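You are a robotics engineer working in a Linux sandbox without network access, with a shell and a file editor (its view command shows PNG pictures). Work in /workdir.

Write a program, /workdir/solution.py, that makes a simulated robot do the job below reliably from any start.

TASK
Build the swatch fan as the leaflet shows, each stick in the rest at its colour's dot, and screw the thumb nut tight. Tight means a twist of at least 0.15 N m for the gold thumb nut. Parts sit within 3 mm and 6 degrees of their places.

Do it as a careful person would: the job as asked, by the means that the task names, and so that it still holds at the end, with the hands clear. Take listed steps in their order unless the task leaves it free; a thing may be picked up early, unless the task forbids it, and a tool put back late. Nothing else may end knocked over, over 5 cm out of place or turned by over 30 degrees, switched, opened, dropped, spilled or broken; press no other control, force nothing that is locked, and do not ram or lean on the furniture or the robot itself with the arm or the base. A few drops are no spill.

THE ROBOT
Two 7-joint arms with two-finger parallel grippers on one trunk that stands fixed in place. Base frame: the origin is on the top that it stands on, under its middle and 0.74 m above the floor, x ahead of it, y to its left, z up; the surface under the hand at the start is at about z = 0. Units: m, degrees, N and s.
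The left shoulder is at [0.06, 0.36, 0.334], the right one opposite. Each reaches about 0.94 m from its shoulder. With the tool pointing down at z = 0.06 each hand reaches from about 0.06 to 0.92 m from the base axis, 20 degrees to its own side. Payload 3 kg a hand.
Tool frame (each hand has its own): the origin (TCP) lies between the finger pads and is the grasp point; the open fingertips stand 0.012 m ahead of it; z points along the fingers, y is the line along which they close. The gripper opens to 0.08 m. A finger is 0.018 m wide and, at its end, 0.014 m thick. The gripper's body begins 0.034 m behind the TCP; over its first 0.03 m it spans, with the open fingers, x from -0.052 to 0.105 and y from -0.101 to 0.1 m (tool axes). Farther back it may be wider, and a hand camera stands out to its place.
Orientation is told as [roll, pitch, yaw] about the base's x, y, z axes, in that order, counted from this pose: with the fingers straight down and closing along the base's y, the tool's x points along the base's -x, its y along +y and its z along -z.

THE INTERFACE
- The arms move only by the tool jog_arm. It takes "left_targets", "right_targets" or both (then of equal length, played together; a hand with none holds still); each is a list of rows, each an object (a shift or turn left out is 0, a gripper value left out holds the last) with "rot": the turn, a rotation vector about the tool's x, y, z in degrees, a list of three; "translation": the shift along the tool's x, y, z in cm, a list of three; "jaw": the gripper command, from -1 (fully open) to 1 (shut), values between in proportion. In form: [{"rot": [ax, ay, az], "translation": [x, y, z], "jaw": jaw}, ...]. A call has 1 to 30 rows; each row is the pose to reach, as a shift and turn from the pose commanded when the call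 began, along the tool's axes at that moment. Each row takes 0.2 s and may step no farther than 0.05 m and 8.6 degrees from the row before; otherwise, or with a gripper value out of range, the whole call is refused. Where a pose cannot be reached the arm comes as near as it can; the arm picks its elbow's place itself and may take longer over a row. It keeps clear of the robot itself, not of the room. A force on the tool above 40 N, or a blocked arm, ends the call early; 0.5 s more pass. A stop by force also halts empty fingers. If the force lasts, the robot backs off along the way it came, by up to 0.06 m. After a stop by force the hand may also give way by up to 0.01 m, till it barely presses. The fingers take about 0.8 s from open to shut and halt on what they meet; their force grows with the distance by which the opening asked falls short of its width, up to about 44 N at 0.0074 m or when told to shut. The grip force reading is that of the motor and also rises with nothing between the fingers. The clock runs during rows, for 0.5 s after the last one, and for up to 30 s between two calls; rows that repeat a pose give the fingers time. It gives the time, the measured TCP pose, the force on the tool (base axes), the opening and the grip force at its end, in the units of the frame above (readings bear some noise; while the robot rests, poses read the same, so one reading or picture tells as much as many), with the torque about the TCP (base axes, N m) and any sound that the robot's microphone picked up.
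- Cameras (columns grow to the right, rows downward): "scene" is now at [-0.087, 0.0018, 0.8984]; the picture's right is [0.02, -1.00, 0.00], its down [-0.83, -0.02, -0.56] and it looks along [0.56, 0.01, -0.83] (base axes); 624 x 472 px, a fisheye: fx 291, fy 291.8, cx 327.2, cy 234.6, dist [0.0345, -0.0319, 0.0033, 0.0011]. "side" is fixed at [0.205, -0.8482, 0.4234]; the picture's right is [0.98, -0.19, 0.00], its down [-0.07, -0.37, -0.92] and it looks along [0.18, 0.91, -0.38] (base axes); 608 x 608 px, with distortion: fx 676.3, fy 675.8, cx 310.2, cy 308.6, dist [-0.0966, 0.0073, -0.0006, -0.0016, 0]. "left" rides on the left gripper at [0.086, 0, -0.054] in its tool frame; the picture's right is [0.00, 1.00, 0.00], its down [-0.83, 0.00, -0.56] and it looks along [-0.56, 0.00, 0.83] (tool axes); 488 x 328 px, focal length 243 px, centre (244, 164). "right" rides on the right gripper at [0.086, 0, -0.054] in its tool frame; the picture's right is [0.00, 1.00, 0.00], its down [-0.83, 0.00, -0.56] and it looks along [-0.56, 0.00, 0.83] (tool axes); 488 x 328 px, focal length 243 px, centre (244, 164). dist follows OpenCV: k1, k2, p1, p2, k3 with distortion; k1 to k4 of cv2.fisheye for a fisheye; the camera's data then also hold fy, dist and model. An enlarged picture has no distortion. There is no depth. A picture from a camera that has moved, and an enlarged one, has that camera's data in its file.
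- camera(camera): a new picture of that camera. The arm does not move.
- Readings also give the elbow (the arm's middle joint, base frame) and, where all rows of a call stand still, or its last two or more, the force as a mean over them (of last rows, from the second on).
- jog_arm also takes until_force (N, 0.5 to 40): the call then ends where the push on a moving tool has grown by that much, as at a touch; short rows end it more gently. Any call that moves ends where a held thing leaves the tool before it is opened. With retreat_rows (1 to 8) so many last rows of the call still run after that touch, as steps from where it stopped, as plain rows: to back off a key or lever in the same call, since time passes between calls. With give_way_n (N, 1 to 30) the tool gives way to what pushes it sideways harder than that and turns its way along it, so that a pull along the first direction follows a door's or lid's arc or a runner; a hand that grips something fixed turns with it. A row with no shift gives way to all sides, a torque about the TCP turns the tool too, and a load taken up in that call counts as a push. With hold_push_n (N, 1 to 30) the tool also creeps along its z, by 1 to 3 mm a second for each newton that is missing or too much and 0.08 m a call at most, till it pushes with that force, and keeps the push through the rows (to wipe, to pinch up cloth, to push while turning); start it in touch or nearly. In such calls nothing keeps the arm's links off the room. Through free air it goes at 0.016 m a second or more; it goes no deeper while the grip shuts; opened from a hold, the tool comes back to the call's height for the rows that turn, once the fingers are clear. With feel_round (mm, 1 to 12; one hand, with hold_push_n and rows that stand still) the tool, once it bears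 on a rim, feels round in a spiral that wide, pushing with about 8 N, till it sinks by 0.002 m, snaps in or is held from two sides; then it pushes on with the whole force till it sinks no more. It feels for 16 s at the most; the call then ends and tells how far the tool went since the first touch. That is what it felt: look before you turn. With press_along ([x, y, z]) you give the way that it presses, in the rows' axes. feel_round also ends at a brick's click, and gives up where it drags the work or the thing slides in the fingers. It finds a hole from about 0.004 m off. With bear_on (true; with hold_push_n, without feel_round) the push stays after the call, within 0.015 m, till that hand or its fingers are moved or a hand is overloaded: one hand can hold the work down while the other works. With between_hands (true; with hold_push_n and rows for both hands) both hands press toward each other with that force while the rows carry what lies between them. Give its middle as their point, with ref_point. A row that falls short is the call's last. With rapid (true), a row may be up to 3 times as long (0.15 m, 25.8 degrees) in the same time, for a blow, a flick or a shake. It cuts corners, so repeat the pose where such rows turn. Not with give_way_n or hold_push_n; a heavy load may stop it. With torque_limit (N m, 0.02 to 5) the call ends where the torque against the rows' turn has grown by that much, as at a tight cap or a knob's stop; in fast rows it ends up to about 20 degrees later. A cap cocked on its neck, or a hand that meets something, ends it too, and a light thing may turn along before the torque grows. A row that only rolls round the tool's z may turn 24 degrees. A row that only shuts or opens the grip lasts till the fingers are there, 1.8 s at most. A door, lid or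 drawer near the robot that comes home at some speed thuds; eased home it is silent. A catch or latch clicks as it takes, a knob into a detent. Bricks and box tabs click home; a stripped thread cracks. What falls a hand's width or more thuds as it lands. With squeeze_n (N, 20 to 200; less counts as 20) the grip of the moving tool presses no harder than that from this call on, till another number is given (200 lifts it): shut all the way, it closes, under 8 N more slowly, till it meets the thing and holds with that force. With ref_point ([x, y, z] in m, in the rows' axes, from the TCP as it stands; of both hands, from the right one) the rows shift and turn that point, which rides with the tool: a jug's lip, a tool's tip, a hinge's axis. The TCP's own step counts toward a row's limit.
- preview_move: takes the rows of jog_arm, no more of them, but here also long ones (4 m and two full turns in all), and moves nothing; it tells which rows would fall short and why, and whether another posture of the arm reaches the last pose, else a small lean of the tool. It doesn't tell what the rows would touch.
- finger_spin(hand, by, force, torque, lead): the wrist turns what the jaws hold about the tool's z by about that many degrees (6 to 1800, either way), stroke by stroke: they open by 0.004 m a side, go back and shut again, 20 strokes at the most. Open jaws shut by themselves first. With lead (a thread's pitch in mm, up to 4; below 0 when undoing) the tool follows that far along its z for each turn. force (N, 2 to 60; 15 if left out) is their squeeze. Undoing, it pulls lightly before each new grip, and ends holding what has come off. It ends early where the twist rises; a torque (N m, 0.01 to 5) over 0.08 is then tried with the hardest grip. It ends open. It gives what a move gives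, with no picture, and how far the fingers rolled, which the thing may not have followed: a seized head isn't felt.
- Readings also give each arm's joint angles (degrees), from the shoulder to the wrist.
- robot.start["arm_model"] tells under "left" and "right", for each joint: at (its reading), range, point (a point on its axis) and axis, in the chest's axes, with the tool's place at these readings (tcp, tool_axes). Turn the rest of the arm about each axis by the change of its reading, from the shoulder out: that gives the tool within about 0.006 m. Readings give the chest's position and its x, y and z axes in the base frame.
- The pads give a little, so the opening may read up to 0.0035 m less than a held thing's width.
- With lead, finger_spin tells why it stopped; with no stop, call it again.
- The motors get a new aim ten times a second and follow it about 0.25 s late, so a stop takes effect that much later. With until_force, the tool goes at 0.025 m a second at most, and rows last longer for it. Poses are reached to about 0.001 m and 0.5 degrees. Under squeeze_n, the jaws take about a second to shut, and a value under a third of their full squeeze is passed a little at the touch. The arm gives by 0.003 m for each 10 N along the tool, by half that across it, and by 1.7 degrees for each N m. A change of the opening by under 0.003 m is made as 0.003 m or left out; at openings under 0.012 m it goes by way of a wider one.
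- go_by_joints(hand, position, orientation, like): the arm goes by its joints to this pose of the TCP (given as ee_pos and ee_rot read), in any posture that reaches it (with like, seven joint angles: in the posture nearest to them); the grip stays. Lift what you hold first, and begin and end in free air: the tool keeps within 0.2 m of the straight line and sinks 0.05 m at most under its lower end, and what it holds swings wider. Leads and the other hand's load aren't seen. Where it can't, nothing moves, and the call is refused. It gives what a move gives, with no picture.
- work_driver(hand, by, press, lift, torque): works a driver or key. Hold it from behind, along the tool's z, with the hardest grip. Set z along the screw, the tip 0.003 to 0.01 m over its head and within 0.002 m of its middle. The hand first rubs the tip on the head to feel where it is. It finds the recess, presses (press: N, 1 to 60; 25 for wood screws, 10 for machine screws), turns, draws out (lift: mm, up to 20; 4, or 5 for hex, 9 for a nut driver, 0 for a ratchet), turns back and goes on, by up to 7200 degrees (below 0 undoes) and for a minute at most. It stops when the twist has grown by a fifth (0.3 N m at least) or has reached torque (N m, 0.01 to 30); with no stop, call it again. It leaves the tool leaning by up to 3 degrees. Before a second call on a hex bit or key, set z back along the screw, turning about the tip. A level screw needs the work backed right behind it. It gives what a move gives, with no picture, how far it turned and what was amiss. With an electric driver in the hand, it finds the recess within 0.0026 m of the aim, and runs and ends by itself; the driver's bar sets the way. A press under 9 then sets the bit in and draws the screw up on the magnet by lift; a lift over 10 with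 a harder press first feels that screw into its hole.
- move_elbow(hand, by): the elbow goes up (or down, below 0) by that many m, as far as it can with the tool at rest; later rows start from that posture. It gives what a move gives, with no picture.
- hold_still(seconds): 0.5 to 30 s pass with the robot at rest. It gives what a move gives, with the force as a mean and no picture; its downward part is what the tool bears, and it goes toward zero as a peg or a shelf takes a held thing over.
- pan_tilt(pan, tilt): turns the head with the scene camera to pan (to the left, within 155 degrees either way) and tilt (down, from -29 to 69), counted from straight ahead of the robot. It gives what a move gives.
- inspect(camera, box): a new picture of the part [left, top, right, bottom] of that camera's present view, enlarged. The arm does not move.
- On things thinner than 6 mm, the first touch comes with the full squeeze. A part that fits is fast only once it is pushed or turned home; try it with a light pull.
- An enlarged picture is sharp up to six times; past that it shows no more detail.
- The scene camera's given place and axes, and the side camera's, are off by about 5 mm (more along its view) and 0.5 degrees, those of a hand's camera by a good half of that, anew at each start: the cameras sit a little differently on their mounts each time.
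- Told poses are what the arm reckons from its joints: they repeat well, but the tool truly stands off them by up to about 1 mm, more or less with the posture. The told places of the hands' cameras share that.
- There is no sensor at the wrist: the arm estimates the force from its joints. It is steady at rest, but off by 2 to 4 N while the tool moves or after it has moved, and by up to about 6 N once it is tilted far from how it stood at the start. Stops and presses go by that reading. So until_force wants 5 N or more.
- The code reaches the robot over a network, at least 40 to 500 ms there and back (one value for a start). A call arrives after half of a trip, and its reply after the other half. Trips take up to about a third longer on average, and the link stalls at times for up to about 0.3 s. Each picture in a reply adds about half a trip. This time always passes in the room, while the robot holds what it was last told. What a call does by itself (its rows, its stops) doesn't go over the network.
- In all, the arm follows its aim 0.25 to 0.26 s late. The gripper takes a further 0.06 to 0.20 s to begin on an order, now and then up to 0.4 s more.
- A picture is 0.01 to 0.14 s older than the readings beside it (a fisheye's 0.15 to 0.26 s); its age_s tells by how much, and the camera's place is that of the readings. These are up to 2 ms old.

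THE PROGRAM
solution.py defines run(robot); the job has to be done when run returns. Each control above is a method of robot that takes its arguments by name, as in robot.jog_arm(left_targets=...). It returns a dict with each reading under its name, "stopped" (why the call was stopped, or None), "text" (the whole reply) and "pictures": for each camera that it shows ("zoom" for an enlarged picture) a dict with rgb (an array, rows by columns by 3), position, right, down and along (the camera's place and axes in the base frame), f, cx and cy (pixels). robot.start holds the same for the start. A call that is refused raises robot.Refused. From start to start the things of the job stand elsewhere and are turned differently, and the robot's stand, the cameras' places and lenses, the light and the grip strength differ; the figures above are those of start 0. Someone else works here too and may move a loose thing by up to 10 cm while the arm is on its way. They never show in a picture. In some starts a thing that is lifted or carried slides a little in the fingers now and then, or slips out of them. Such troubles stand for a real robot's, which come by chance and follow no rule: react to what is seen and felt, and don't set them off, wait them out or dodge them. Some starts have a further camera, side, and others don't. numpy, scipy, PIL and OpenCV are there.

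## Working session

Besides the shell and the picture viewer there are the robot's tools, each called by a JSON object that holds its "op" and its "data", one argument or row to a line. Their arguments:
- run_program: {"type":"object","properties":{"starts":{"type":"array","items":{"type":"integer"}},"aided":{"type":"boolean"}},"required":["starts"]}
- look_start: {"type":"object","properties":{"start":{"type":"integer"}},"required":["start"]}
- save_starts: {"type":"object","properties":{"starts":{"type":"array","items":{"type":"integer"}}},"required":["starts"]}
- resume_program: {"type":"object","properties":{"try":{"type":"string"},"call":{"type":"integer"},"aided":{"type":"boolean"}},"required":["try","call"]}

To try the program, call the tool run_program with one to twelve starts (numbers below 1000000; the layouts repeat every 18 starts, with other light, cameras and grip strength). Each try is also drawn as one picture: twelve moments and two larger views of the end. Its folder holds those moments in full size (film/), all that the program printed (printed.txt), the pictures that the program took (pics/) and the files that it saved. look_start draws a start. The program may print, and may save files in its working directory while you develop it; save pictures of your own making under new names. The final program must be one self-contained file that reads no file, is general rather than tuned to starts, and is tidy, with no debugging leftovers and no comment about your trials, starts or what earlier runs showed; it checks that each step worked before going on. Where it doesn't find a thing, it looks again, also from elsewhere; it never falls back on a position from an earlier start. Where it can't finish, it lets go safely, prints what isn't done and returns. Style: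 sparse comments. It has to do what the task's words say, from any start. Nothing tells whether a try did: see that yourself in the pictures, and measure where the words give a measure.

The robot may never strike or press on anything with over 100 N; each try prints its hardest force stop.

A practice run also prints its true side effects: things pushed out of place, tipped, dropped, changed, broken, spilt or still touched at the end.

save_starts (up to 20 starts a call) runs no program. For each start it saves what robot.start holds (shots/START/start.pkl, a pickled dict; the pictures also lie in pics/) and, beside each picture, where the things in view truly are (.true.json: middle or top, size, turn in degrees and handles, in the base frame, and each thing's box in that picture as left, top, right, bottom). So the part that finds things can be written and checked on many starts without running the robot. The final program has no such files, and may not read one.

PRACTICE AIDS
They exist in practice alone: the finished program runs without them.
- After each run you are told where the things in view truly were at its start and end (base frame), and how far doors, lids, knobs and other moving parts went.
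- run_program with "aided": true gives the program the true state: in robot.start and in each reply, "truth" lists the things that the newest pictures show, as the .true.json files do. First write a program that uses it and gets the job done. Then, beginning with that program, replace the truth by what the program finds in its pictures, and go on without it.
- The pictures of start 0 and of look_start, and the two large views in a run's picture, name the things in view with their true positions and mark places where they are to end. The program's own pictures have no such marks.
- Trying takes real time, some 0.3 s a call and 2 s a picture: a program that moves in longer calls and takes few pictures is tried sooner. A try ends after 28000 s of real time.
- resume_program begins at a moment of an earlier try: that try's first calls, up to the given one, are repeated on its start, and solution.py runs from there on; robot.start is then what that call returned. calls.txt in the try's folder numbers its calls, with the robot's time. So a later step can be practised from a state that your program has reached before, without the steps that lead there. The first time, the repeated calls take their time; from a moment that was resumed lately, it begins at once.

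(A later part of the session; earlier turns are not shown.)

```bash
cd /workdir && cat p1_see.py
```

```text
"""Builds the swatch fan: seven sticks over the post into their rests, then the thumb nut.

Lengths are in mm and angles in degrees. Poses are 4x4 matrices in the base frame.
"""
from collections import Counter
from contextlib import suppress
from itertools import product

import cv2
import numpy as np
from scipy.ndimage import gaussian_filter1d, map_coordinates
from scipy.optimize import least_squares
from scipy.spatial.transform import Rotation

# The leaflet's order, from the lowest rest to the highest, with each colour's hue.
HUES = {'purple': 270, 'blue': 226, 'teal': 180, 'green': 120, 'yellow': 50, 'orange': 17, 'red': 357}
ORDER = list(HUES)

# Stand: origin on the table under the post, x toward the middle dot.
PLATE_TOP, COLLAR_TOP, POST_TOP = 14.0, 24.0, 57.0
RIM, BACK, DOT_RING, REST_STEP = 140.9, 35.6, 133.0, 25.0
# Stick: origin in the middle of the eye on the top face, x toward the nail.
THICK, WIDTH = 3.0, 11.0
# Nut: origin in the middle of the top face.
NUT_HIGH, NUT_WIDE = 14.0, 25.0


class Trouble(Exception):
    """A step did not work."""


def pose(x=0.0, y=0.0, z=0.0, yaw=0.0, pitch=0.0, roll=0.0):
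    out = np.eye(4)
    out[:3, :3] = Rotation.from_euler('xyz', [roll, pitch, yaw], degrees=True).as_matrix()
    out[:3, 3] = x, y, z
    return out


def parts_of(T):
    """The arguments of pose() that give T."""
    return np.r_[T[:3, 3], Rotation.from_matrix(T[:3, :3]).as_euler('xyz', degrees=True)[::-1]]


def inv(T):
    return np.linalg.inv(T)


def carry(T, points):
    return np.asarray(points, float) @ T[:3, :3].T + T[:3, 3]


def at_height(T, z):
    out = T.copy()
    out[2, 3] = z
    return out


def apart(A, B):
    """Distance and angle between two poses."""
    D = inv(A) @ B
    return np.linalg.norm(D[:3, 3]), np.degrees(Rotation.from_matrix(D[:3, :3]).magnitude())


def wrap(angle):
    return (angle + 180) % 360 - 180


def rest_angle(index):
    return REST_STEP * (3 - index)


def seat(index):
    """The pose of a stick in its rest, relative to the stand."""
    return pose(z=COLLAR_TOP + THICK * (index + 1), yaw=rest_angle(index))


# ---------------------------------------------------------------- pictures

RED, WHITE, CHROMA = range(3)


class View:
    """A pinhole picture and the pose of its camera."""

    def __init__(self, picture, correction=np.eye(4), free_below=None):
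        axes = np.array([picture['right'], picture['down'], picture['along']]).T
        self.told = np.eye(4)
        self.told[:3, :3] = Rotation.from_matrix(axes).as_matrix()
        self.told[:3, 3] = 1000 * np.asarray(picture['position'])
        self.camera = self.told @ correction
        self.f = picture['f']
        self.middle = np.array([picture['cx'], picture['cy']]) - 0.5
        self.rgb = np.asarray(picture['rgb'], np.float32)
        low, high = self.rgb.min(2), self.rgb.max(2)
        self.planes = np.array([self.rgb[..., 0], low, high - low])
        self.size = np.array(self.rgb.shape[1::-1])
        self.last_row = self.size[1] if free_below is None else self.middle[1] + self.f * free_below

    def project(self, points, camera=None):
        local = carry(inv(self.camera if camera is None else camera), points)
        return self.middle + self.f * local[..., :2] / np.maximum(local[..., 2:], 1.0)

    def shows(self, pixels, margin=2):
        return ((pixels > margin) & (pixels < self.size - 1 - margin)).all(-1)

    def colours(self, points):
        pixels = self.project(points)
        return np.stack([map_coordinates(self.rgb[..., c], pixels[:, ::-1].T, order=1) for c in range(3)], 1)

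    def plan(self, low, high, z, step):
        """The plane at height z as seen from above: its points, their colours, and which are in view."""
        x, y = np.meshgrid(np.arange(low[0], high[0], step), np.arange(low[1], high[1], step), indexing='ij')
        points = np.dstack([x, y, np.full_like(x, z)])
        pixels = self.project(points).astype(np.float32)
        blur = step * self.f / (self.camera[2, 3] - z) / 3
        rgb = cv2.GaussianBlur(self.rgb, (0, 0), max(blur, 0.3))
        rgb = cv2.remap(rgb, pixels[..., 0], pixels[..., 1], cv2.INTER_LINEAR, borderMode=cv2.BORDER_REPLICATE)
        return points, rgb, self.shows(pixels) & (pixels[..., 1] < self.last_row)


# ---------------------------------------------------------------- edge models

def edges(points, normals, z, plane, sign, wall=0.0):
    """Rows of x, y, z, outward normal, picture plane, sign of its change (0: any), height of the wall below."""
    points = np.asarray(points, float)
    normals = np.broadcast_to(np.asarray(normals, float), points.shape)
    one = np.ones(len(points))
    return np.c_[points, z * one, normals, plane * one, sign * one, wall * one]


def arc(radius, angles, *rest, middle=(0, 0), inward=False):
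    out = np.c_[np.cos(np.radians(angles)), np.sin(np.radians(angles))]
    return edges(np.add(middle, radius * out), -out if inward else out, *rest)


def line(start, end, count, normal, *rest):
    return edges(np.linspace(start, end, count), normal, *rest)


DOTS = np.array([carry(pose(yaw=rest_angle(i)), [DOT_RING, 0, PLATE_TOP]) for i in range(7)])

OUTLINE = np.vstack(
    [arc(RIM, np.arange(-88, 89, 2), PLATE_TOP, RED, 1, PLATE_TOP),
     line((-BACK, -132), (-BACK, 132), 45, (-1, 0), PLATE_TOP, RED, 1, PLATE_TOP)]
    + [line((-30, s * RIM), (0, s * RIM), 7, (0, s), PLATE_TOP, RED, 1, PLATE_TOP) for s in (1, -1)])

STICK = np.vstack(
    [arc(8.5, np.arange(48, 313, 11), 0, WHITE, -1, THICK),
     arc(3.5, np.arange(0, 360, 18), 0, WHITE, -1, THICK, inward=True),
     line((40, -3), (40, 3), 7, (-1, 0), 0, WHITE, 1),
     line((80, -3), (80, 3), 5, (1, 0), 0, WHITE, 1)]
    + [line((a, s * 5.5), (b, s * 5.5), n, (0, s), 0, WHITE, -1, THICK)
       for s in (1, -1) for a, b, n in ((10, 37, 12), (83, 92, 4))]
    + [line((43, s * 4.5), (77, s * 4.5), 8, (0, s), 0, WHITE, 1) for s in (1, -1)])

NUT_HOLE = arc(3.3, np.arange(0, 360, 10), 0, RED, -1, inward=True)
NUT_RIMS = [arc(11.9, np.arange(0, 360, 7), -0.6, plane, 0, NUT_HIGH - 1) for plane in (CHROMA, WHITE)]


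def stand_edges(covered):
    rings = [arc(5.0, np.arange(0, 360, 30), PLATE_TOP, CHROMA, -1, middle=dot[:2]) for dot in DOTS[covered:]]
    return np.vstack([OUTLINE] + rings)


class Trace:
    """The picture's edges near those of a model at a guessed pose."""

    def __init__(self, view, model, T, reach):
        points = model[:, :3].copy()
        normals = np.c_[model[:, 3:5], np.zeros(len(model))]
        sight = carry(inv(T), view.camera[:3, 3]) - points
        walled = (sight * normals).sum(1) / np.abs(sight[:, 2]) * model[:, 7]
        points[walled > 0, 2] -= model[walled > 0, 7]
        pixels = view.project(carry(T, points))
        along = view.project(carry(T, points + np.cross(normals, [0, 0, 0.1]))) - pixels
        across = along[:, ::-1] * [1, -1] / (np.linalg.norm(along, axis=1, keepdims=True) + 1e-9)
        scale = 10 * ((view.project(carry(T, points + 0.1 * normals)) - pixels) * across).sum(1)
        across *= np.sign(scale)[:, None]
        span = np.clip(reach * np.abs(scale), 2, 40)
        steps = np.arange(-span.max() - 2, span.max() + 2, 0.5)
        samples = pixels[:, None] + across[:, None] * steps[:, None]
        planes = np.broadcast_to(model[:, 5:6], samples.shape[:2])
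        profile = map_coordinates(view.planes, [planes, samples[..., 1], samples[..., 0]], order=1, mode='nearest')
        slope = 2 * gaussian_filter1d(profile, 1.8, axis=1, order=1)
        slope = np.where(model[:, 6:7], slope * model[:, 6:7], np.abs(slope))
        liking = slope * np.maximum(1 - 0.4 * (steps / span[:, None]) ** 2, 0) * (np.abs(steps) <= span[:, None])
        rows, best = np.arange(len(model)), liking.argmax(1).clip(1, len(steps) - 2)
        before, peak, after = (slope[rows, best + k] for k in (-1, 0, 1))
        shift = steps[best] + np.clip(0.25 * (before - after) / np.minimum(before - 2 * peak + after, -1e-6), -0.5, 0.5)
        self.view, self.points, self.across, self.scale = view, points, across, np.abs(scale)
        self.found = pixels + across * shift[:, None]
        self.noise = max(0.4, 0.2 * reach * np.median(self.scale))
        self.in_view = view.shows(pixels)
        self.used = self.in_view & (peak > 2.0) & (np.abs(shift) < span)
        self.weight = np.where(walled > 0.25, 0.25, 1.0)

    def misses(self, T, camera=None):
        return ((self.view.project(carry(T, self.points), camera) - self.found) * self.across).sum(1)

    def residuals(self, T, camera=None):
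        return (self.misses(T, camera) * self.weight)[self.used]

    def matched(self, T, slack):
        return self.used & (np.abs(self.misses(T)) < np.maximum(0.8, slack * self.scale) / self.weight ** 0.5)


def soften(residuals, scale):
    """Residuals whose squares grow only slowly beyond scale."""
    return np.sign(residuals) * scale * np.sqrt(np.log1p((residuals / scale) ** 2))


def fit(views, model, guess, spread, reaches):
    """Moves a model onto the pictures' edges. spread is the guess's doubt in the terms of pose()."""
    free = np.flatnonzero(spread)
    doubt = np.asarray(spread, float)[free]

    def moved(values):
        change = np.zeros(6)
        change[free] = values * doubt
        return guess @ pose(*change)

    def residuals(values):
        T = moved(values)
        return np.concatenate([soften(t.residuals(T), t.noise) / t.noise for t in traces] + [values])

    values = np.zeros(len(free))
    for reach in reaches:
        traces = [Trace(view, model, moved(values), reach) for view in views]
        values = least_squares(residuals, values, method='lm', max_nfev=60).x
    return moved(values), traces[-1]


# ---------------------------------------------------------------- finding things

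def peaks(scores, places, least, gap, count):
    """Indices of the best scores whose places lie apart."""
    chosen = []
    for i in np.argsort(-scores)[:2000]:
        if scores[i] < least or len(chosen) == count:
            break
        if all(np.linalg.norm(places[i] - places[j]) > gap for j in chosen):
            chosen.append(i)
    return chosen


def hsv(rgb):
    """Hue in degrees, saturation and value, along the first axis."""
    flat = cv2.cvtColor(np.asarray(rgb, np.float32).reshape(1, -1, 3), cv2.COLOR_RGB2HSV)
    return np.moveaxis(flat.reshape(np.shape(rgb)), -1, 0)


def colour_name(hue):
    return min(HUES, key=lambda name: abs(wrap(hue - HUES[name])))


def track_stand(view, guess, covered, spread=(8, 8, 1, 3, 0, 0), reaches=(8, 4, 2, 1.5)):
    """The stand's pose near a guess, or None. Where sticks cover the dots, their labels count instead."""
    T, trace = fit([view], stand_edges(covered), guess, spread, reaches)
    good, seen = trace.matched(T, 1.2), trace.in_view & (trace.found[:, 1] < view.last_row)
    rim, back, dots = slice(0, 89), slice(89, len(OUTLINE)), slice(len(OUTLINE), None)
    marks = carry(T, [carry(seat(i), [60, 0, 0]) if i < covered else DOTS[i] for i in range(7)])
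    hues, tints, _ = hsv(view.colours(marks))
    right = np.array([colour_name(hue) == name for hue, name in zip(hues, ORDER)])
    labels = (right & (tints > 0.35) & view.shows(view.project(marks)))[:covered]
    round_dots = good[dots].reshape(-1, 12).sum(1) >= 8
    agreeing = labels.sum() + (round_dots & right[covered:]).sum() - (round_dots & ~right[covered:]).sum()
    rim_holds = good[rim].sum() >= max(14, 0.45 * seen[rim].sum())
    back_holds = good[back].sum() >= max(10, 0.4 * seen[back].sum())
    return T if rim_holds and agreeing >= (1 if back_holds else 2) else None


def find_stand(view, covered, low, high, step=4.0):
    """The stand's pose, from its dark outline and its row of dots."""
    points, rgb, seen = view.plan(low, high, PLATE_TOP, step)
    slope = np.array(np.gradient(cv2.GaussianBlur(np.log(rgb[..., 0] + 10), (0, 0), 0.8)))
    slope *= cv2.erode(seen.astype(np.uint8), np.ones((5, 5))) / np.maximum(np.hypot(*slope), 0.15)
    hue, tint, value = hsv(rgb)
    chroma = (tint * value).clip(0, 255).astype(np.uint8)
    spot = seen * (1 - (cv2.medianBlur(chroma, 7) + 8.0) / (chroma + 8.0)).clip(0)
    spots = [cv2.dilate(spot * (np.abs(wrap(hue - HUES[name])) < 20), np.ones((3, 3))) for name in ORDER]
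    half = int(150 / step) + 1
    scores, yaws = np.zeros(seen.shape), np.zeros(seen.shape)
    for yaw in range(0, 360, 3):
        turn = pose(yaw=yaw)[:2, :2]
        cells = tuple(np.rint(OUTLINE[:, :2] @ turn.T / step + half).astype(int).T)
        shifts = np.rint(DOTS[:, :2] @ turn.T / step).astype(int)
        score = sum(0.06 * np.roll(image, -shift, (0, 1)) for image, shift in zip(spots, shifts))
        for axis in (0, 1):
            kernel = np.zeros((2 * half + 1, 2 * half + 1))
            np.add.at(kernel, cells, OUTLINE[:, 3:5] @ turn[axis] / len(OUTLINE))
            score = score + cv2.filter2D(slope[axis], -1, kernel, borderType=cv2.BORDER_CONSTANT)
        yaws[score > scores] = yaw
        scores = np.maximum(scores, score)
    places = points.reshape(-1, 3)[:, :2]
    for i in peaks(scores.ravel(), places, 0.3, 20, 3):
        T = track_stand(view, pose(*places[i], 0, yaws.flat[i]), covered, (8, 8, 8, 4, 0.3, 0.3))
        if T is not None:
            return T
    return None


def stick_colour(view, T):
    """The name of the colour on a stick's label, judged against its white shaft."""
    label = np.median(view.colours(carry(T, [[x, 0, 0] for x in range(46, 76, 3)])), 0)
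    white = np.median(view.colours(carry(T, [[x, 0, 0] for x in (26, 30, 34, 85, 88, 91)])), 0) + 1
    hue, tint, _ = hsv(label / np.sqrt(white / white.max() / [1.0, 0.96, 0.9]))
    return colour_name(hue) if tint > 0.25 else None


def track_stick(view, guess, spread, reaches, model=STICK, least=0.6):
    T, trace = fit([view], model, guess, spread, reaches)
    good = trace.matched(T, 0.5)
    ends = np.abs(model[:, 4]) < 0.5
    if good.sum() < least * max(trace.in_view.sum(), 0.7 * len(model)) or good[ends].sum() < 4:
        return None
    return T


def find_sticks(view, low, high, z, step=1.5):
    """Rough poses of the sticks in view by colour, from their pattern of white and coloured parts."""
    points, rgb, seen = view.plan(low, high, z, step)
    white = rgb.min(2)
    around = cv2.medianBlur(white.clip(0, 255).astype(np.uint8), 25)
    cells = np.argwhere(seen & (white > 1.2 * around + 8) & (white > 0.55 * rgb.max(2)))
    cells = cells[(cells.sum(1) % 2 == 0)]
    level = np.log(white + 12)
    tint = 1 - white / (rgb.max(2) + 1)
    groups = {'shaft': [(x, 0) for x in (11, 17, 23, 29, 35)] + [(0, 6), (0, -6)], 'gap': [(85, 0), (91, 0)],
              'label': [(x, y) for x in (45, 60, 75) for y in (2, -2)], 'nail': [(103, 3), (103, -3), (114, 0)],
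              'left': [(x, 10) for x in (15, 33, 88)], 'right': [(x, -10) for x in (15, 33, 88)]}
    scores, yaws = np.zeros(len(cells)), np.zeros(len(cells))
    for yaw in range(0, 360, 3):
        turn = pose(yaw=yaw)[:2, :2]

        def mean(image, name):
            offsets = np.rint((np.array(groups[name]) - [35, 0]) @ turn.T / step).astype(int)
            index = (cells[:, None] + offsets).clip(0, np.array(seen.shape) - 1)
            return image[index[..., 0], index[..., 1]].mean(1)

        shaft, gap, label = mean(level, 'shaft'), mean(level, 'gap'), mean(level, 'label')
        score = np.min([shaft - label, gap - label, gap - mean(level, 'nail'),
                        1.5 * ((shaft + gap) / 2 - np.maximum(mean(level, 'left'), mean(level, 'right'))),
                        2.5 * (mean(tint, 'label') - mean(tint, 'shaft'))], 0)
        yaws[score > scores] = yaw
        scores = np.maximum(scores, score)
    places = points[cells[:, 0], cells[:, 1]]
    found = {}
    for i in peaks(scores, places, 0.3, 12, 14):
        guess = pose(*places[i], yaws[i]) @ pose(-35)
        T = track_stick(view, guess, (5, 3, 12, 3, 5, 0), (6, 3, 2, 1), least=0.5)
        colour = None if T is None else stick_colour(view, T)
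        if colour:
            found.setdefault(colour, T)
    return found


def track_nut(views, guess, spread, reaches):
    for model in NUT_RIMS:
        T = fit(views, np.vstack([NUT_HOLE, model]), guess, spread, reaches)[0]
        T, hole = fit(views, NUT_HOLE, T, spread, (1, 0.6))
        rim = Trace(views[-1], model, T, 1.5)
        if hole.matched(T, 0.3).mean() > 0.65 and rim.matched(T, 0.9).sum() > 0.35 * rim.in_view.sum():
            return T
    return None


def find_nut(view, low, high, z, step=1.0):
    """The nut's rough pose, from its dark hole and its round face, which is gold or glares."""
    points, rgb, seen = view.plan(low, high, z, step)
    hue, tint, value = hsv(rgb)
    cells = np.argwhere(seen & (value < 0.85 * cv2.medianBlur(value.clip(0, 255).astype(np.uint8), 15)))
    if not len(cells):
        return None

    def ring(image, radius):
        angles = np.arange(12) * np.pi / 6
        offsets = np.rint(radius / step * np.c_[np.cos(angles), np.sin(angles)]).astype(int)
        index = (cells[:, None] + offsets).clip(0, np.array(seen.shape) - 1)
        return image[index[..., 0], index[..., 1]]

    gold, level = tint * (np.abs(hue - 45) < 17), np.log(rgb + 10)
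    shine = np.maximum(gold, 0.4 * (value > 225))
    face = np.minimum(np.sort(np.c_[ring(shine, 6), ring(shine, 9)], 1)[:, 3], np.sort(ring(gold, 10), 1)[:, 8])
    hole = ring(level[..., 0], 5.5).min(1) - ring(level[..., 0], 1.5).mean(1)
    rim = np.sort(np.linalg.norm(ring(level, 9) - ring(level, 15), axis=2), 1)[:, 5]
    scores = np.min([2 * (face - 0.15), 1.5 * hole, rim], 0)
    places = points[cells[:, 0], cells[:, 1]]
    best = peaks(scores, places, 0.25, 10, 1)
    return pose(*places[best[0]]) if best else None


def find_post_tip(view, guess, step=0.1):
    """The middle of the post's flat, chamfered tip near a guess, and how clearly it stands out."""
    points, rgb, _ = view.plan(guess[:2] - 6, guess[:2] + 6, guess[2], step)
    down, across = np.gradient(cv2.GaussianBlur(np.log(rgb + 20), (0, 0), 1.2), axis=(0, 1))
    score = 0
    for angle in np.radians(np.arange(0, 360, 7.5)):
        c, s = np.cos(angle), np.sin(angle)
        radial = np.linalg.norm(c * down + s * across, axis=2)
        radial = radial / (radial + 0.02)
        for radius, weight in ((2.0, 1.0), (1.4, -0.5), (0.9, -0.5)):
            score = score + weight / 48 * np.roll(radial, (-round(radius * c / step), -round(radius * s / step)), (0, 1))
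    score[np.linalg.norm(points - guess, axis=2) > 2.5] = -1
    best = np.unravel_index(score.argmax(), score.shape)
    return points[best], score[best]
```

```bash
cd /workdir && cat p2_arm.py
```

```text
# ---------------------------------------------------------------- arms

# A hand's pose is that of an upright frame at the TCP whose x points away from its camera.
DOWN = np.diag([-1.0, 1.0, -1.0])
FINGER = 12.0
HOVER, HIGH = 115.0, 310.0
BODY = np.array([[-105, 0, 70], [0, 100, 60], [0, -100, 60], [52, 0, 60]])


def crowding(T):
    """Grows where the body of a hand at this pose comes near a shoulder, the head's pole or the leaflet."""
    x, y, z = carry(T, BODY).T
    excess = np.r_[125 - np.hypot(x - 60, np.abs(y) - 360), 75 - np.hypot(x, y), (x - 0.45 * z - 405) / 5]
    return np.sum((excess.clip(0) / 2) ** 2)


class Chain:
    """An arm's joints, for choosing its posture."""

    def __init__(self, start, name, side):
        model, chest = start['arm_model'][name], np.array(start['chest position'])
        self.side = side
        self.at, self.axes = np.array(model['at']), np.array(model['axis'])
        self.low, self.high = np.array(model['range']).T
        self.points = 1000 * (np.array(model['point']) + chest)
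        self.tcp, self.tool = 1000 * (np.array(model['tcp']) + chest), np.array(model['tool_axes']).T @ DOWN

    def forward(self, joints):
        """The hand's pose and the place of each joint."""
        axes, shift, places, T = np.eye(3), np.zeros(3), [], np.eye(4)
        for point, axis, angle in zip(self.points, self.axes, np.radians(joints - self.at)):
            places.append(axes @ point + shift)
            axes = axes @ cv2.Rodrigues(axis * angle)[0]
            shift = places[-1] - axes @ point
        T[:3, :3], T[:3, 3] = axes @ self.tool, axes @ self.tcp + shift
        return T, places

    def strain(self, joints, places):
        """Grows with a twisted arm, and near joint limits, the head's pole, the other shoulder and the side."""
        room = np.minimum(joints - self.low, self.high - joints)
        forearm = np.linspace(places[3], places[4], 4)
        pole = np.hypot(forearm[:, 0] + 0.12 * forearm[:, 2], forearm[:, 1])
        shoulder = np.linalg.norm(places[4][:2] - self.points[0, :2] * [1, -1])
        excess = np.r_[([25, 20, 25, 13, 25, 15, 26] - room) / [5, 5, 5, 4, 5, 4, 6], (48 - joints[3]) / 5,
                       (170 - pole) / 20, (190 - shoulder) / 5, (abs(places[3][1]) - 420) / 20]
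        return np.r_[joints[[2, 4]] / [30, 50], excess.clip(0)]

    def solve(self, T, seed):
        """The strain and the joint angles of an easy posture near seed."""
        def misses(joints):
            hand, places = self.forward(joints)
            turn = cv2.Rodrigues(hand[:3, :3] @ T[:3, :3].T)[0].ravel()
            return np.r_[(hand[:3, 3] - T[:3, 3]) / 2, 200 * turn, self.strain(joints, places)]

        best = least_squares(misses, np.clip(seed, self.low + 2, self.high - 2), bounds=(self.low, self.high),
                             max_nfev=60, ftol=1e-4)
        return 2 * best.cost, best.x

    def easiest(self, T):
        x, y = T[:2, 3] - self.points[0, :2]
        bearing = np.degrees(np.arctan2(y, x))
        wrist = wrap(self.side * (parts_of(T)[3] - bearing) + 45) - 45
        return self.solve(T, [-self.side * bearing, 10, 0, 135, 0, 40, wrist])


class Arm:
    def __init__(self, robot, name):
        self.robot, self.name = robot, name
        self.side = 1 if name == 'left' else -1
        self.chain = Chain(robot.start, name, self.side)
        self.offset = np.zeros(3)
        self.read(robot.start)
        self.aim, self.shut = self.pose, False
        self.lens = View(robot.camera(camera=name)['pictures'][name])
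        self.mount = inv(self.pose) @ self.lens.told
        self.correction, self.calibrated = np.eye(4), False
        self.rest = pose(570, 360 * self.side, HIGH + 20)
        self.gate = pose(340, 0, HIGH)

    def read(self, reply):
        place = 1000 * np.array(reply[self.name + '_ee_pos']) - self.offset
        self.pose = pose(*place, *reply[self.name + '_ee_rot'][::-1])
        self.joints = np.array(reply[self.name + '_joint angles'])
        self.opening = 1000 * reply[self.name + '_opening']
        self.twist = reply[self.name + '_ft_torque'][2]
        self.stopped = reply['stopped']

    def learn_offset(self, views):
        """Tells the steady offset of the pose readings from the camera's place on the turning hand."""
        terms = np.vstack([np.c_[np.eye(2), view.hand[:2, :2]] for view in views])
        gaps = np.concatenate([(view.reading - view.hand)[:2, 3] for view in views])
        x, y, ahead, aside = np.linalg.lstsq(terms, gaps, rcond=None)[0]
        self.offset += x, y, 0
        self.mount = pose(-ahead, -aside) @ self.mount

    def effort(self, T):
        """How hard it is to work at a pose and to hover over it."""
        strain, joints = self.chain.easiest(T)
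        high = at_height(T, HOVER)
        return max(strain, self.chain.solve(high, joints)[0]) + crowding(T)

    def arrived(self, reply, goal):
        self.read(reply)
        there = not self.stopped and max(apart(self.pose, goal)) < 4
        self.aim = goal if there else self.pose
        return there

    def jog(self, goal, shift, turn, count, settle, grip, **options):
        rows = [dict(rot=(DOWN @ turn * part).tolist(), translation=(DOWN @ shift * part / 10).tolist(), **grip)
                for part in np.minimum(np.arange(1, count + settle + 1) / count, 1)]
        return self.arrived(self.robot.jog_arm(**{self.name + '_targets': rows}, **options), goal)

    def move(self, goal, step=20.0, settle=1, **options):
        """Goes straight to a pose, in rows of about step mm. Tells whether it got there."""
        change = inv(self.aim) @ goal
        shift, turn = change[:3, 3], Rotation.from_matrix(change[:3, :3]).as_rotvec(degrees=True)
        count = np.ceil(max(np.linalg.norm(shift) / step, np.linalg.norm(turn) / min(8, step / 2)))
        return self.jog(goal, shift, turn, int(np.clip(count, 1, 30 - settle)), settle, {}, **options)

    def go(self, goal, step=20.0, settle=1, **options):
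        if not self.move(goal, step, settle, **options):
            raise Trouble(f'the {self.name} hand did not get to its goal')

    def roll(self, yaw, sink=0.0, step=8.0, settle=1, **options):
        """Turns the hand about its fingers, also by more than half a turn."""
        count = max(int(np.ceil(abs(yaw) / step)), 1)
        return self.jog(self.aim @ pose(z=-sink, yaw=yaw), [0, 0, -sink], [0, 0, yaw], count, settle, {}, **options)

    def grip(self, opening, **options):
        self.jog(self.aim, np.zeros(3), np.zeros(3), 1, 3, {'jaw': 1 - opening / 40}, **options)
        self.shut = opening == 0

    def rise(self, z, step=20.0):
        if self.aim[2, 3] < z - 1:
            self.move(at_height(self.aim, z), step)

    def swing(self, T, joints):
        """Goes to a pose by the joints. Tells whether the robot found a way."""
        try:
            reply = self.robot.go_by_joints(hand=self.name, position=((T[:3, 3] + self.offset) / 1000).tolist(),
                                            orientation=parts_of(T)[:2:-1].tolist(), like=joints.tolist())
        except self.robot.Refused:
            return False
        return self.arrived(reply, T)

    def travel(self, goal, posture=None):
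        """Goes through free air to a pose and posture, in stages that neither sink nor swing out ahead."""
        first, lowest, farthest = self.joints, min(self.pose[2, 3], goal[2, 3]), max(self.pose[0, 3], goal[0, 3])
        last = (self.chain.easiest(goal) if posture is None else self.chain.solve(goal, posture))[1]
        count = int(np.max(np.abs(last - first) / [30, 30, 40, 30, 40, 40, 120])) + 1
        for part in np.arange(1, count + 1) / count:
            joints = first + (last - first) * part
            stage = self.chain.forward(joints)[0] if part < 1 else goal.copy()
            stage[[0, 2], 3] = min(stage[0, 3], farthest), max(stage[2, 3], lowest)
            there = self.swing(stage, joints) or not self.stopped and self.move(stage, 15)
            if self.stopped or part == 1 and not there:
                raise Trouble(f'the {self.name} arm did not get to its goal')

    @property
    def parked(self):
        return apart(self.pose, self.rest)[0] < 20

    def park(self):
        if not self.parked:
            self.rise(HOVER)
            self.travel(self.gate)
            self.travel(self.rest)

    def look(self, at=None, zoom=3.0):
        """A view from the hand's camera, whole or enlarged about a point."""
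        if at is None:
            picture = self.robot.camera(camera=self.name)['pictures'][self.name]
        else:
            half = self.lens.size / zoom / 2
            middle = self.lens.project(at, self.pose @ self.mount @ self.correction).clip(half, self.lens.size - half)
            box = [int(round(edge)) for edge in (*middle - half, *middle + half)]
            picture = self.robot.inspect(camera=self.name, box=box)['pictures']['zoom']
        view = View(picture, self.correction, free_below=0.26)
        view.hand, view.reading = view.told @ inv(self.mount), self.pose
        return view
```

```bash
cd /workdir && cat p3_job.py
```

```text
# ---------------------------------------------------------------- the job

TABLE = (60, -600), (430, 600)
STICK_TOP, NUT_TOP = 20.0, 22.0
NUT_DOWN = COLLAR_TOP + 7 * THICK + NUT_HIGH
NUT_START = NUT_DOWN + 6
NUT_HOLD = pose(0, 0, 1)
OUTLOOK = 170.0
OVERVIEWS = (0, 215, -20), (-70, 175, -25), (0, 175, -60), (70, 175, -25)
HELD_STICK = STICK[(STICK[:, 0] < 56) | (STICK[:, 0] > 79)]
LEANS = 0, 12, 22, 30
PITCH = 1.0
TIGHT = 0.18  # N m, the 0.15 asked for and a margin for the reading


def stick_hold(lean):
    """The hand's pose relative to a stick, with the fingertips 8 mm under its top."""
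    return pose(70, 0, FINGER * np.cos(np.radians(lean)) + 9 * np.sin(np.radians(lean)) - 8, 0, lean)


def levelled(T):
    x, y, z, yaw, pitch, _ = parts_of(T)
    return pose(x, y, z, yaw, pitch if abs(pitch) > 4 else 0)


def in_seat(stand, stick, index):
    marks = np.array([[0, 0, 0], [88, 0, 0]])
    return (np.abs(carry(inv(stand @ seat(index)) @ stick, marks) - marks) < [[2, 2, 10], [2, 4, 3.5]]).all()


def camera_correction(views, stands, covered):
    """How a hand's camera truly sits, from views of the stand at different turns of the hand."""
    model = stand_edges(covered)
    traces = [Trace(view, model, T, 1.5) for view, T in zip(views, stands)]
    weight = np.where(model[:, 5] == CHROMA, 1.0, 0.3)
    doubt = np.array([5, 5, 5, 0.35, 0.35, 0.35])

    def unpack(values):
        return pose(*values[:6] * doubt), pose(values[6], values[7], 0, values[8])

    def misses(values):
        correction, stand = unpack(values)
        return np.concatenate([t.residuals(stand, t.view.told @ correction) * weight[t.used] for t in traces])

    values = np.r_[np.zeros(6), parts_of(stands[-1])[[0, 1, 3]]]
    values = least_squares(lambda v: np.r_[misses(v), v[:6]], values).x
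    values = least_squares(lambda v: np.r_[soften(misses(v), 0.5), v[:6]], values).x
    return *unpack(values), np.percentile(np.abs(misses(values)), 80)


class Job:
    def __init__(self, robot):
        self.robot = robot
        self.arms = [Arm(robot, 'left'), Arm(robot, 'right')]
        self.places, self.homes = {}, {}
        self.seated = 0
        self.holder = self.load = self.held = self.hold = None
        self.tried = Counter()

    # ------------------------------------------------------------ looking

    def notice(self, view):
        """Notes the rough places of the things in a view that aren't known yet."""
        found = {**find_sticks(view, *TABLE, THICK), **find_sticks(view, *TABLE, STICK_TOP)}
        found.update(nut=find_nut(view, *TABLE, NUT_TOP), stand=find_stand(view, self.seated, *TABLE))
        for name, T in found.items():
            if T is not None:
                x, y, _, yaw = parts_of(T)[:4]
                self.places.setdefault(name, pose(x, y, 0 if name == 'stand' else STICK_TOP, yaw))

    def locate(self, name):
        """The place of a thing. If unknown, it is sought with the head's camera and then with the hands'."""
        if name not in self.places:
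            for arm in self.arms:
                arm.park()
            self.robot.pan_tilt(pan=0, tilt=66)
            for box in ([257, 180, 397, 320], [150, 180, 290, 320], [364, 180, 504, 320], [150, 130, 504, 340]):
                self.notice(View(self.robot.inspect(camera='scene', box=box)['pictures']['zoom']))
        for yaw, y in product((0, 180), (0, 200, 400, -200, -400)):
            if name in self.places:
                break
            outlook = pose(300, y, 200, yaw)
            arm = min(self.arms, key=lambda arm: arm.effort(outlook))
            self.bring(arm, outlook)
            self.notice(arm.look())
        if name not in self.places:
            raise Trouble(f'the {name} was not found')
        return self.places[name]

    def note(self, name, T):
        if T is None:
            self.places.pop(name, None)
            raise Trouble(f'the {name} is not where it was')
        self.places[name] = T
        return T

    def see_stand(self, view):
        T = track_stand(view, self.places['stand'], self.seated, (8, 8, 5, 3, 0, 0))
        T = self.note('stand', find_stand(view, self.seated, *TABLE) if T is None else T)
        self.places['stand'] = pose(*parts_of(T)[:2], 0, parts_of(T)[3])
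        return T

    def see_post(self, arm):
        guess = carry(self.places['stand'], [0, 0, POST_TOP])
        tip, clarity = find_post_tip(arm.look(guess), guess)
        if clarity < 0.3:
            raise Trouble('the post is not where it was')
        self.places['stand'][:2, 3] = tip[:2]

    def see_stick(self, view, colour):
        T = track_stick(view, self.places[colour], (5, 4, 3, 3, 3, 0), (8, 4, 2, 1))
        if T is None or stick_colour(view, T) != colour:
            T = {**find_sticks(view, *TABLE, THICK), **find_sticks(view, *TABLE, STICK_TOP)}.get(colour)
        return self.note(colour, T)

    def see_held_stick(self, view):
        """Measures how the stick lies in the fingers."""
        T = track_stick(view, view.hand @ self.held, (3, 1, 2, 2, 4, 0), (4, 2, 1), HELD_STICK)
        if T is None:
            T = track_stick(view, view.hand @ self.held, (8, 1, 10, 3, 10, 0), (12, 8, 4, 2, 1), HELD_STICK)
        if T is None:
            raise Trouble('the stick is not seen in the fingers')
        self.held = inv(view.hand) @ T
        x, _, z, yaw, lean, _ = parts_of(inv(self.held))
        if not (66 < x < 74.5 and z < 14 and abs(yaw) < 5 and -5 < lean < 33):
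            raise Trouble('the stick has slid in the fingers')
        return T

    def see_nut(self, *views):
        return self.note('nut', track_nut(views, self.places['nut'], (3, 3, 3, 0, 0, 0), (4, 2)))

    def overview(self, arm, yaw, height, ahead):
        middle = carry(self.locate('stand'), [50, 0, 0])
        self.bring(arm, pose(*middle[:2], height, yaw - 20 * arm.side) @ pose(ahead))
        return arm.look()

    def calibrate(self, arm):
        if arm.calibrated:
            return
        views, stands = [], []
        for outlook in OVERVIEWS:
            views.append(self.overview(arm, *outlook))
            stands.append(self.see_stand(views[-1]))
        correction, stand, miss = camera_correction(views, stands, self.seated)
        if miss > 0.8:
            raise Trouble(f'the views of the {arm.name} camera disagree')
        arm.learn_offset(views)
        arm.correction, arm.calibrated, self.places['stand'] = correction, True, stand

    # ------------------------------------------------------------ handling

    def bring(self, arm, goal, posture=None):
        """Takes a hand to a pose over the table, with the other hand out of the way."""
        for other in self.arms:
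            if other is not arm:
                other.park()
        if arm.parked:
            arm.travel(arm.gate)
        arm.rise(HOVER)
        arm.travel(goal, posture)

    def approach(self, arm, goal, look, height=HOVER):
        """Hovers over goal() and looks, till the goal stays where it is."""
        for _ in range(4):
            planned = goal()
            self.bring(arm, at_height(planned, height), arm.chain.easiest(planned)[1])
            look()
            if max(apart(at_height(planned, 0), at_height(goal(), 0))) < 15:
                return
        raise Trouble('the goal did not stay in place')

    def centre(self, goal, see):
        """Comes down on goal() till the held part is over the post, aiming off by what it missed before."""
        arm = self.holder
        for _ in range(5):
            arm.go(pose(z=8) @ goal(), 4)
            arm.go(goal(), 1.5, 2)
            miss = (see() - self.places['stand'])[:2, 3]
            if np.linalg.norm(miss) < 0.45:
                break
            arm.aim = pose(*0.7 * miss) @ arm.aim
        return np.linalg.norm(miss) < 0.9

    def choose(self, name, options):
        """The option of least effort; those that were tried on this part count as harder."""
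        choice = min(options, key=lambda option: options[option] + self.tried[name, option])
        self.tried[name, choice] += 1
        return choice

    def pinch(self, arm, name, hold, width):
        """Shuts the fingers on a part and lifts it."""
        opening = arm.opening
        held = inv(arm.pose) @ self.places[name]
        arm.grip(0)
        if abs(arm.opening - width) > 2.5:
            arm.grip(opening)
            raise Trouble(f'the fingers did not close on the {name}')
        held[1, 3] = 0
        self.holder, self.load, self.held, self.hold = arm, name, held, hold
        self.homes.setdefault(name, self.places[name])
        arm.go(at_height(arm.aim, arm.aim[2, 3] + 40), 6)

    def release(self, opening):
        arm, self.holder = self.holder, None
        self.places[self.load] = arm.pose @ self.held
        arm.grip(opening)

    def put_back(self):
        """Lays the held part where it first was, or a stick in the slot of an earlier one."""
        arm = self.holder
        names = ['nut'] if self.load == 'nut' else ORDER[self.seated::-1]
        home = min((levelled(self.homes[name]) for name in names), key=lambda T: round(arm.effort(T @ self.hold) / 4))
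        goal = home @ self.hold
        self.bring(arm, at_height(goal, HOVER), arm.chain.easiest(goal)[1])
        arm.go(at_height(goal, goal[2, 3] + 30), 10, until_force=7)
        arm.move(goal, 2, until_force=6)
        self.release(arm.opening + 8)
        self.places[self.load] = home
        arm.rise(HOVER, 8)

    def recover(self):
        """Gets clear after a failed step, with empty hands."""
        if self.holder:
            self.holder.grip(0)
            if self.holder.opening < 2:
                self.release(20)
                del self.places[self.load]
        for arm in self.arms:
            if arm.shut and arm is not self.holder:
                arm.grip(arm.opening + 10)
            arm.rise(HOVER, 5)
        if self.holder:
            self.put_back()

    # ------------------------------------------------------------ sticks

    def take_stick(self, index):
        colour = ORDER[index]
        ends = levelled(self.locate(colour)), self.locate('stand') @ seat(index)
        arm, lean = self.choose(colour, {(arm, lean): sum(arm.effort(T @ stick_hold(lean)) for T in ends) + lean / 40
                                         for arm in self.arms for lean in LEANS})
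        self.calibrate(arm)

        def grasp():
            return levelled(self.places[colour]) @ stick_hold(lean)

        arm.grip(20)
        self.approach(arm, grasp, lambda: self.see_stick(arm.look(), colour))
        planned = grasp()
        arm.go(at_height(planned, planned[2, 3] + 30))
        self.see_stick(arm.look(), colour)
        if max(apart(planned, grasp())) > 10:
            raise Trouble(f'the {colour} stick has moved')
        arm.move(grasp(), 3, until_force=7)
        self.see_stick(arm.look(), colour)
        if (np.abs(parts_of(inv(grasp()) @ arm.pose)[:4]) > [4, 3.5, 6.5, 5]).any():
            raise Trouble(f'the fingers did not get round the {colour} stick')
        self.pinch(arm, colour, stick_hold(lean), WIDTH - 1)

    def seat_stick(self, index):
        arm, low = self.holder, seat(index)[2, 3]

        def over(z):
            return self.places['stand'] @ at_height(seat(index), z) @ inv(self.held)

        def look():
            view = arm.look()
            self.see_held_stick(view)
            self.see_stand(view)

        def stick():
            return self.see_held_stick(arm.look())

        stick()
        self.approach(arm, lambda: over(low), look)
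        above = POST_TOP + THICK + 4
        for _ in range(4):
            planned = over(above)
            arm.go(at_height(planned, planned[2, 3] + 6) @ pose(0, 16), 10, 2)
            look()
            if max(apart(planned, over(above))) > 10:
                raise Trouble('the stand has moved')
            self.see_post(arm)
            if not self.centre(lambda: over(above), stick):
                continue
            arm.move(over(POST_TOP - 2), 1, until_force=6)
            eye = (stick() - self.places['stand'])[:3, 3]
            if np.hypot(*eye[:2]) < 1.8 and eye[2] < POST_TOP + 1:
                break
            arm.rise(over(above)[2, 3] + 3, 2)
        else:
            raise Trouble('the eye did not go over the post')
        if not arm.move(over(low), 1.5, until_force=6):
            arm.move(over(low), 1, until_force=6)
        if not in_seat(self.places['stand'], stick(), index):
            raise Trouble('the stick did not go down into its rest')
        self.release(15)

    def check_stick(self, arm, index):
        goal = self.places['stand'] @ seat(index) @ self.hold
        arm.rise(goal[2, 3] + 45, 5)
        for height, yaw in ((45, 0), (80, 0), (70, 20), (70, -20)):
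            arm.move(at_height(goal, goal[2, 3] + height) @ pose(yaw=yaw))
            view = arm.look()
            stand = track_stand(view, self.places['stand'], index + 1, (4, 4, 3, 2, 0, 0))
            stand = self.places['stand'] if stand is None else stand
            T = track_stick(view, stand @ seat(index), (2, 2, 2, 2, 2, 0), (3, 2, 1))
            if T is not None and stick_colour(view, T) == ORDER[index] and in_seat(stand, T, index):
                return
        raise Trouble('the stick is not in its rest')

    def add_stick(self, index):
        self.take_stick(index)
        arm = self.holder
        self.seat_stick(index)
        self.check_stick(arm, index)
        self.seated += 1

    # ------------------------------------------------------------ nut

    def take_nut(self):
        nut = self.locate('nut')
        rails = parts_of(min((self.homes[name] for name in ORDER), key=lambda T: apart(T, nut)[0]))[3]
        setting = {arm: self.plan_setting(arm)[0] for arm in self.arms}
        arm, turn = self.choose('nut', {
            (arm, turn): arm.effort(pose(*nut[:3, 3], rails + turn)) + setting[arm] + (1.5 if turn % 180 else 0)
            for arm in self.arms for turn in range(0, 360, 45)})
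        self.calibrate(arm)
        hold = pose(yaw=rails + turn) @ NUT_HOLD

        def grasp():
            return self.places['nut'] @ hold

        def close_up():
            return arm.look(self.places['nut'][:3, 3], 4)

        arm.grip(36)
        self.approach(arm, grasp, lambda: self.note('nut', find_nut(arm.look(), *TABLE, NUT_TOP)))
        high = close_up()
        self.see_nut(high)
        arm.go(grasp() @ pose(z=25), 8)
        self.see_nut(high, close_up())
        arm.move(grasp(), 2, until_force=7)
        self.see_nut(close_up())
        if (np.abs(parts_of(inv(grasp()) @ arm.pose)[:3]) > [2.5, 4, 5]).any():
            raise Trouble('the fingers did not get round the nut')
        self.pinch(arm, 'nut', hold, NUT_WIDE - 1)

    def see_held_nut(self):
        arm = self.holder
        guess = pose(*(arm.pose @ self.held)[:3, 3], parts_of(arm.pose)[3])
        view = arm.look(guess[:3, 3], 4)
        T = track_nut([view], guess, (3, 0.5, 1, 0, 0, 0), (4, 2))
        if T is None:
            raise Trouble('the nut is not seen in the fingers')
        self.held = inv(view.hand) @ T
        return T

    def plan_setting(self, arm):
        """The effort and the yaw of the easiest hand pose over the post."""
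        post = self.places['stand'][:2, 3]
        return min((round(arm.effort(pose(*post, NUT_DOWN, yaw) @ pose(7)), 1), abs(yaw), yaw)
                   for yaw in range(-180, 180, 30))[::2]

    def set_nut(self):
        """Sets the held nut on the post, down to where the thread begins."""
        arm = self.holder
        self.see_held_nut()
        yaw = self.plan_setting(arm)[1]

        def over(z):
            return pose(*self.places['stand'][:2, 3], z, yaw) @ pose(*-self.held[:3, 3])

        self.approach(arm, lambda: over(NUT_DOWN), lambda: self.see_stand(arm.look()), OUTLOOK)
        for _ in range(3):
            arm.go(over(83) @ pose(14), 8, 2)
            self.see_held_nut()
            self.see_post(arm)
            if not self.centre(lambda: over(POST_TOP + NUT_HIGH + 4), self.see_held_nut):
                continue
            arm.move(over(NUT_START - 1), 0.7, until_force=6)
            if arm.pose[2, 3] > over(NUT_START + 2)[2, 3]:
                arm.roll(-30, 2, 3)
                arm.move(over(NUT_START - 1), 1.5, until_force=6)
            nut = self.see_held_nut()[:3, 3] - self.places['stand'][:3, 3]
            if np.hypot(*nut[:2]) < 2.5 and nut[2] < NUT_START + 2:
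                self.release(34)
                arm.rise(HOVER, 8)
                return
            arm.rise(over(83)[2, 3], 3)
        raise Trouble('the nut did not go over the post')

    def plan_strokes(self, arm):
        """The effort, first yaw and sweep of the longest free clockwise stroke over the post."""
        T = pose(*self.places['stand'][:2, 3], NUT_DOWN, -100 * arm.side)
        strain, joints = arm.chain.easiest(T)
        yaws = arm.side * (np.arange(arm.chain.low[6] + 25, arm.chain.high[6] - 25, 10) - joints[6])
        free = [yaw for yaw in yaws if crowding(T @ pose(yaw=yaw)) < 1]
        strokes = [(first, sweep) for first in free for sweep in range(60, 201, 10)
                   if sum(first - sweep - 1 < yaw <= first for yaw in free) > sweep / 10]
        if not strokes:
            return np.inf, 0, 0
        first, sweep = min(strokes, key=lambda s: abs(s[0] - s[1] / 2 - yaws.mean()) / 20 - s[1])
        return strain + 400 / sweep, first - 100 * arm.side, sweep

    def see_nut_on_post(self, *views):
        """The pose of the nut on the post, or None."""
        for z in (NUT_DOWN + 3, NUT_START, NUT_DOWN, POST_TOP + NUT_HIGH):
            T = track_nut(views, at_height(self.places['stand'], z), (0.6, 0.6, 2, 0, 0, 0), (3, 2))
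            if T is not None:
                return T
        return None

    def drive_nut(self):
        """Runs the nut down in long strokes and tightens it in short ones. Tells whether it was on the post."""
        plans = {arm: self.plan_strokes(arm) for arm in self.arms}
        arm = self.choose('strokes', {arm: plans[arm][0] + 0.5 * arm.parked for arm in self.arms})
        _, yaw, sweep = plans[arm]
        if not sweep:
            raise Trouble('there is no room to turn the nut')
        self.calibrate(arm)

        def over(z):
            return pose(*self.places['stand'][:2, 3], z, yaw)

        def close_up():
            return arm.look(over(NUT_DOWN + 3)[:3, 3], 4)

        arm.grip(34)
        self.approach(arm, lambda: over(NUT_DOWN), lambda: self.see_stand(arm.look()), OUTLOOK)
        arm.go(over(88), 8)
        first = close_up()
        arm.roll(-sweep)
        nut = self.see_nut_on_post(first, close_up())
        if nut is None:
            return False
        self.places['stand'][:2, 3] = nut[:2, 3]
        arm.roll(sweep, step=20)
        snug, twists = False, []
        for stroke in range(70):
            arm.go(over(max(nut[2, 3], NUT_DOWN) + 1.5), 3)
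            arm.grip(0, squeeze_n=35)
            if abs(arm.opening - NUT_WIDE + 1) > 2.5:
                raise Trouble('the fingers did not close on the nut')
            # The knurl grips best at one angle in every 30 degrees, so short strokes differ in length.
            turn = 30 + 13 * stroke % 30 if snug else sweep
            free = arm.roll(-turn, turn / 360 * PITCH, settle=0, **({} if snug else {'torque_limit': 0.3}))
            loaded = arm.twist
            arm.grip(34)
            twists.append(loaded - arm.twist)
            arm.roll((yaw - parts_of(arm.aim)[3] + 20) % 360 - 20, step=20)
            if not snug or twists[-1] >= TIGHT:
                nut = self.see_nut_on_post(close_up())
            if nut is None:
                raise Trouble('the nut is not seen on the post')
            down = nut[2, 3] < NUT_DOWN + 1
            snug = down and (snug or not free or twists[-1] > 0.07)
            if sum(twist >= TIGHT for twist in twists) >= 2:
                if not down:
                    raise Trouble('the nut is tight before it is down')
                arm.rise(HOVER, 8)
                return True
        raise Trouble('the nut did not get tight')

    def add_nut(self):
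        """A nut that has been picked up before is first looked for on the post."""
        if 'nut' in self.homes and self.drive_nut():
            return
        self.take_nut()
        self.set_nut()
        if not self.drive_nut():
            raise Trouble('the nut is not seen on the post')

    # ------------------------------------------------------------ all of it

    def check_fan(self):
        """Looks for each stick's label in its place."""
        arm = min(self.arms, key=lambda arm: (arm.parked, not arm.calibrated))
        unseen = set(ORDER)
        for outlook in OVERVIEWS:
            view = self.overview(arm, *outlook)
            stand = self.see_stand(view)
            unseen -= {name for index, name in enumerate(ORDER) if stick_colour(view, stand @ seat(index)) == name}
            if not unseen:
                return
        raise Trouble(f'no {" or ".join(unseen)} stick is seen in its rest')

    def persist(self, part, step, *args):
        for _ in range(8):
            try:
                return step(*args)
            except (Trouble, self.robot.Refused) as trouble:
                print(f'{part}: {trouble}')
            with suppress(Trouble, self.robot.Refused):
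                self.recover()
        raise Trouble(f'the {part} is not in place, nor what comes after it')

    def work(self):
        for arm in self.arms:
            arm.rise(HIGH)
            arm.move(arm.rest, 35)
        try:
            for index, colour in enumerate(ORDER):
                self.persist(f'{colour} stick', self.add_stick, index)
            self.persist('nut', self.add_nut)
            self.check_fan()
            print('The fan is built and the nut is tight.')
        except (Trouble, self.robot.Refused) as trouble:
            print(f'Not done: {trouble}.')
        for arm in self.arms:
            with suppress(Trouble, self.robot.Refused):
                arm.park()


def run(robot):
    Job(robot).work()
```

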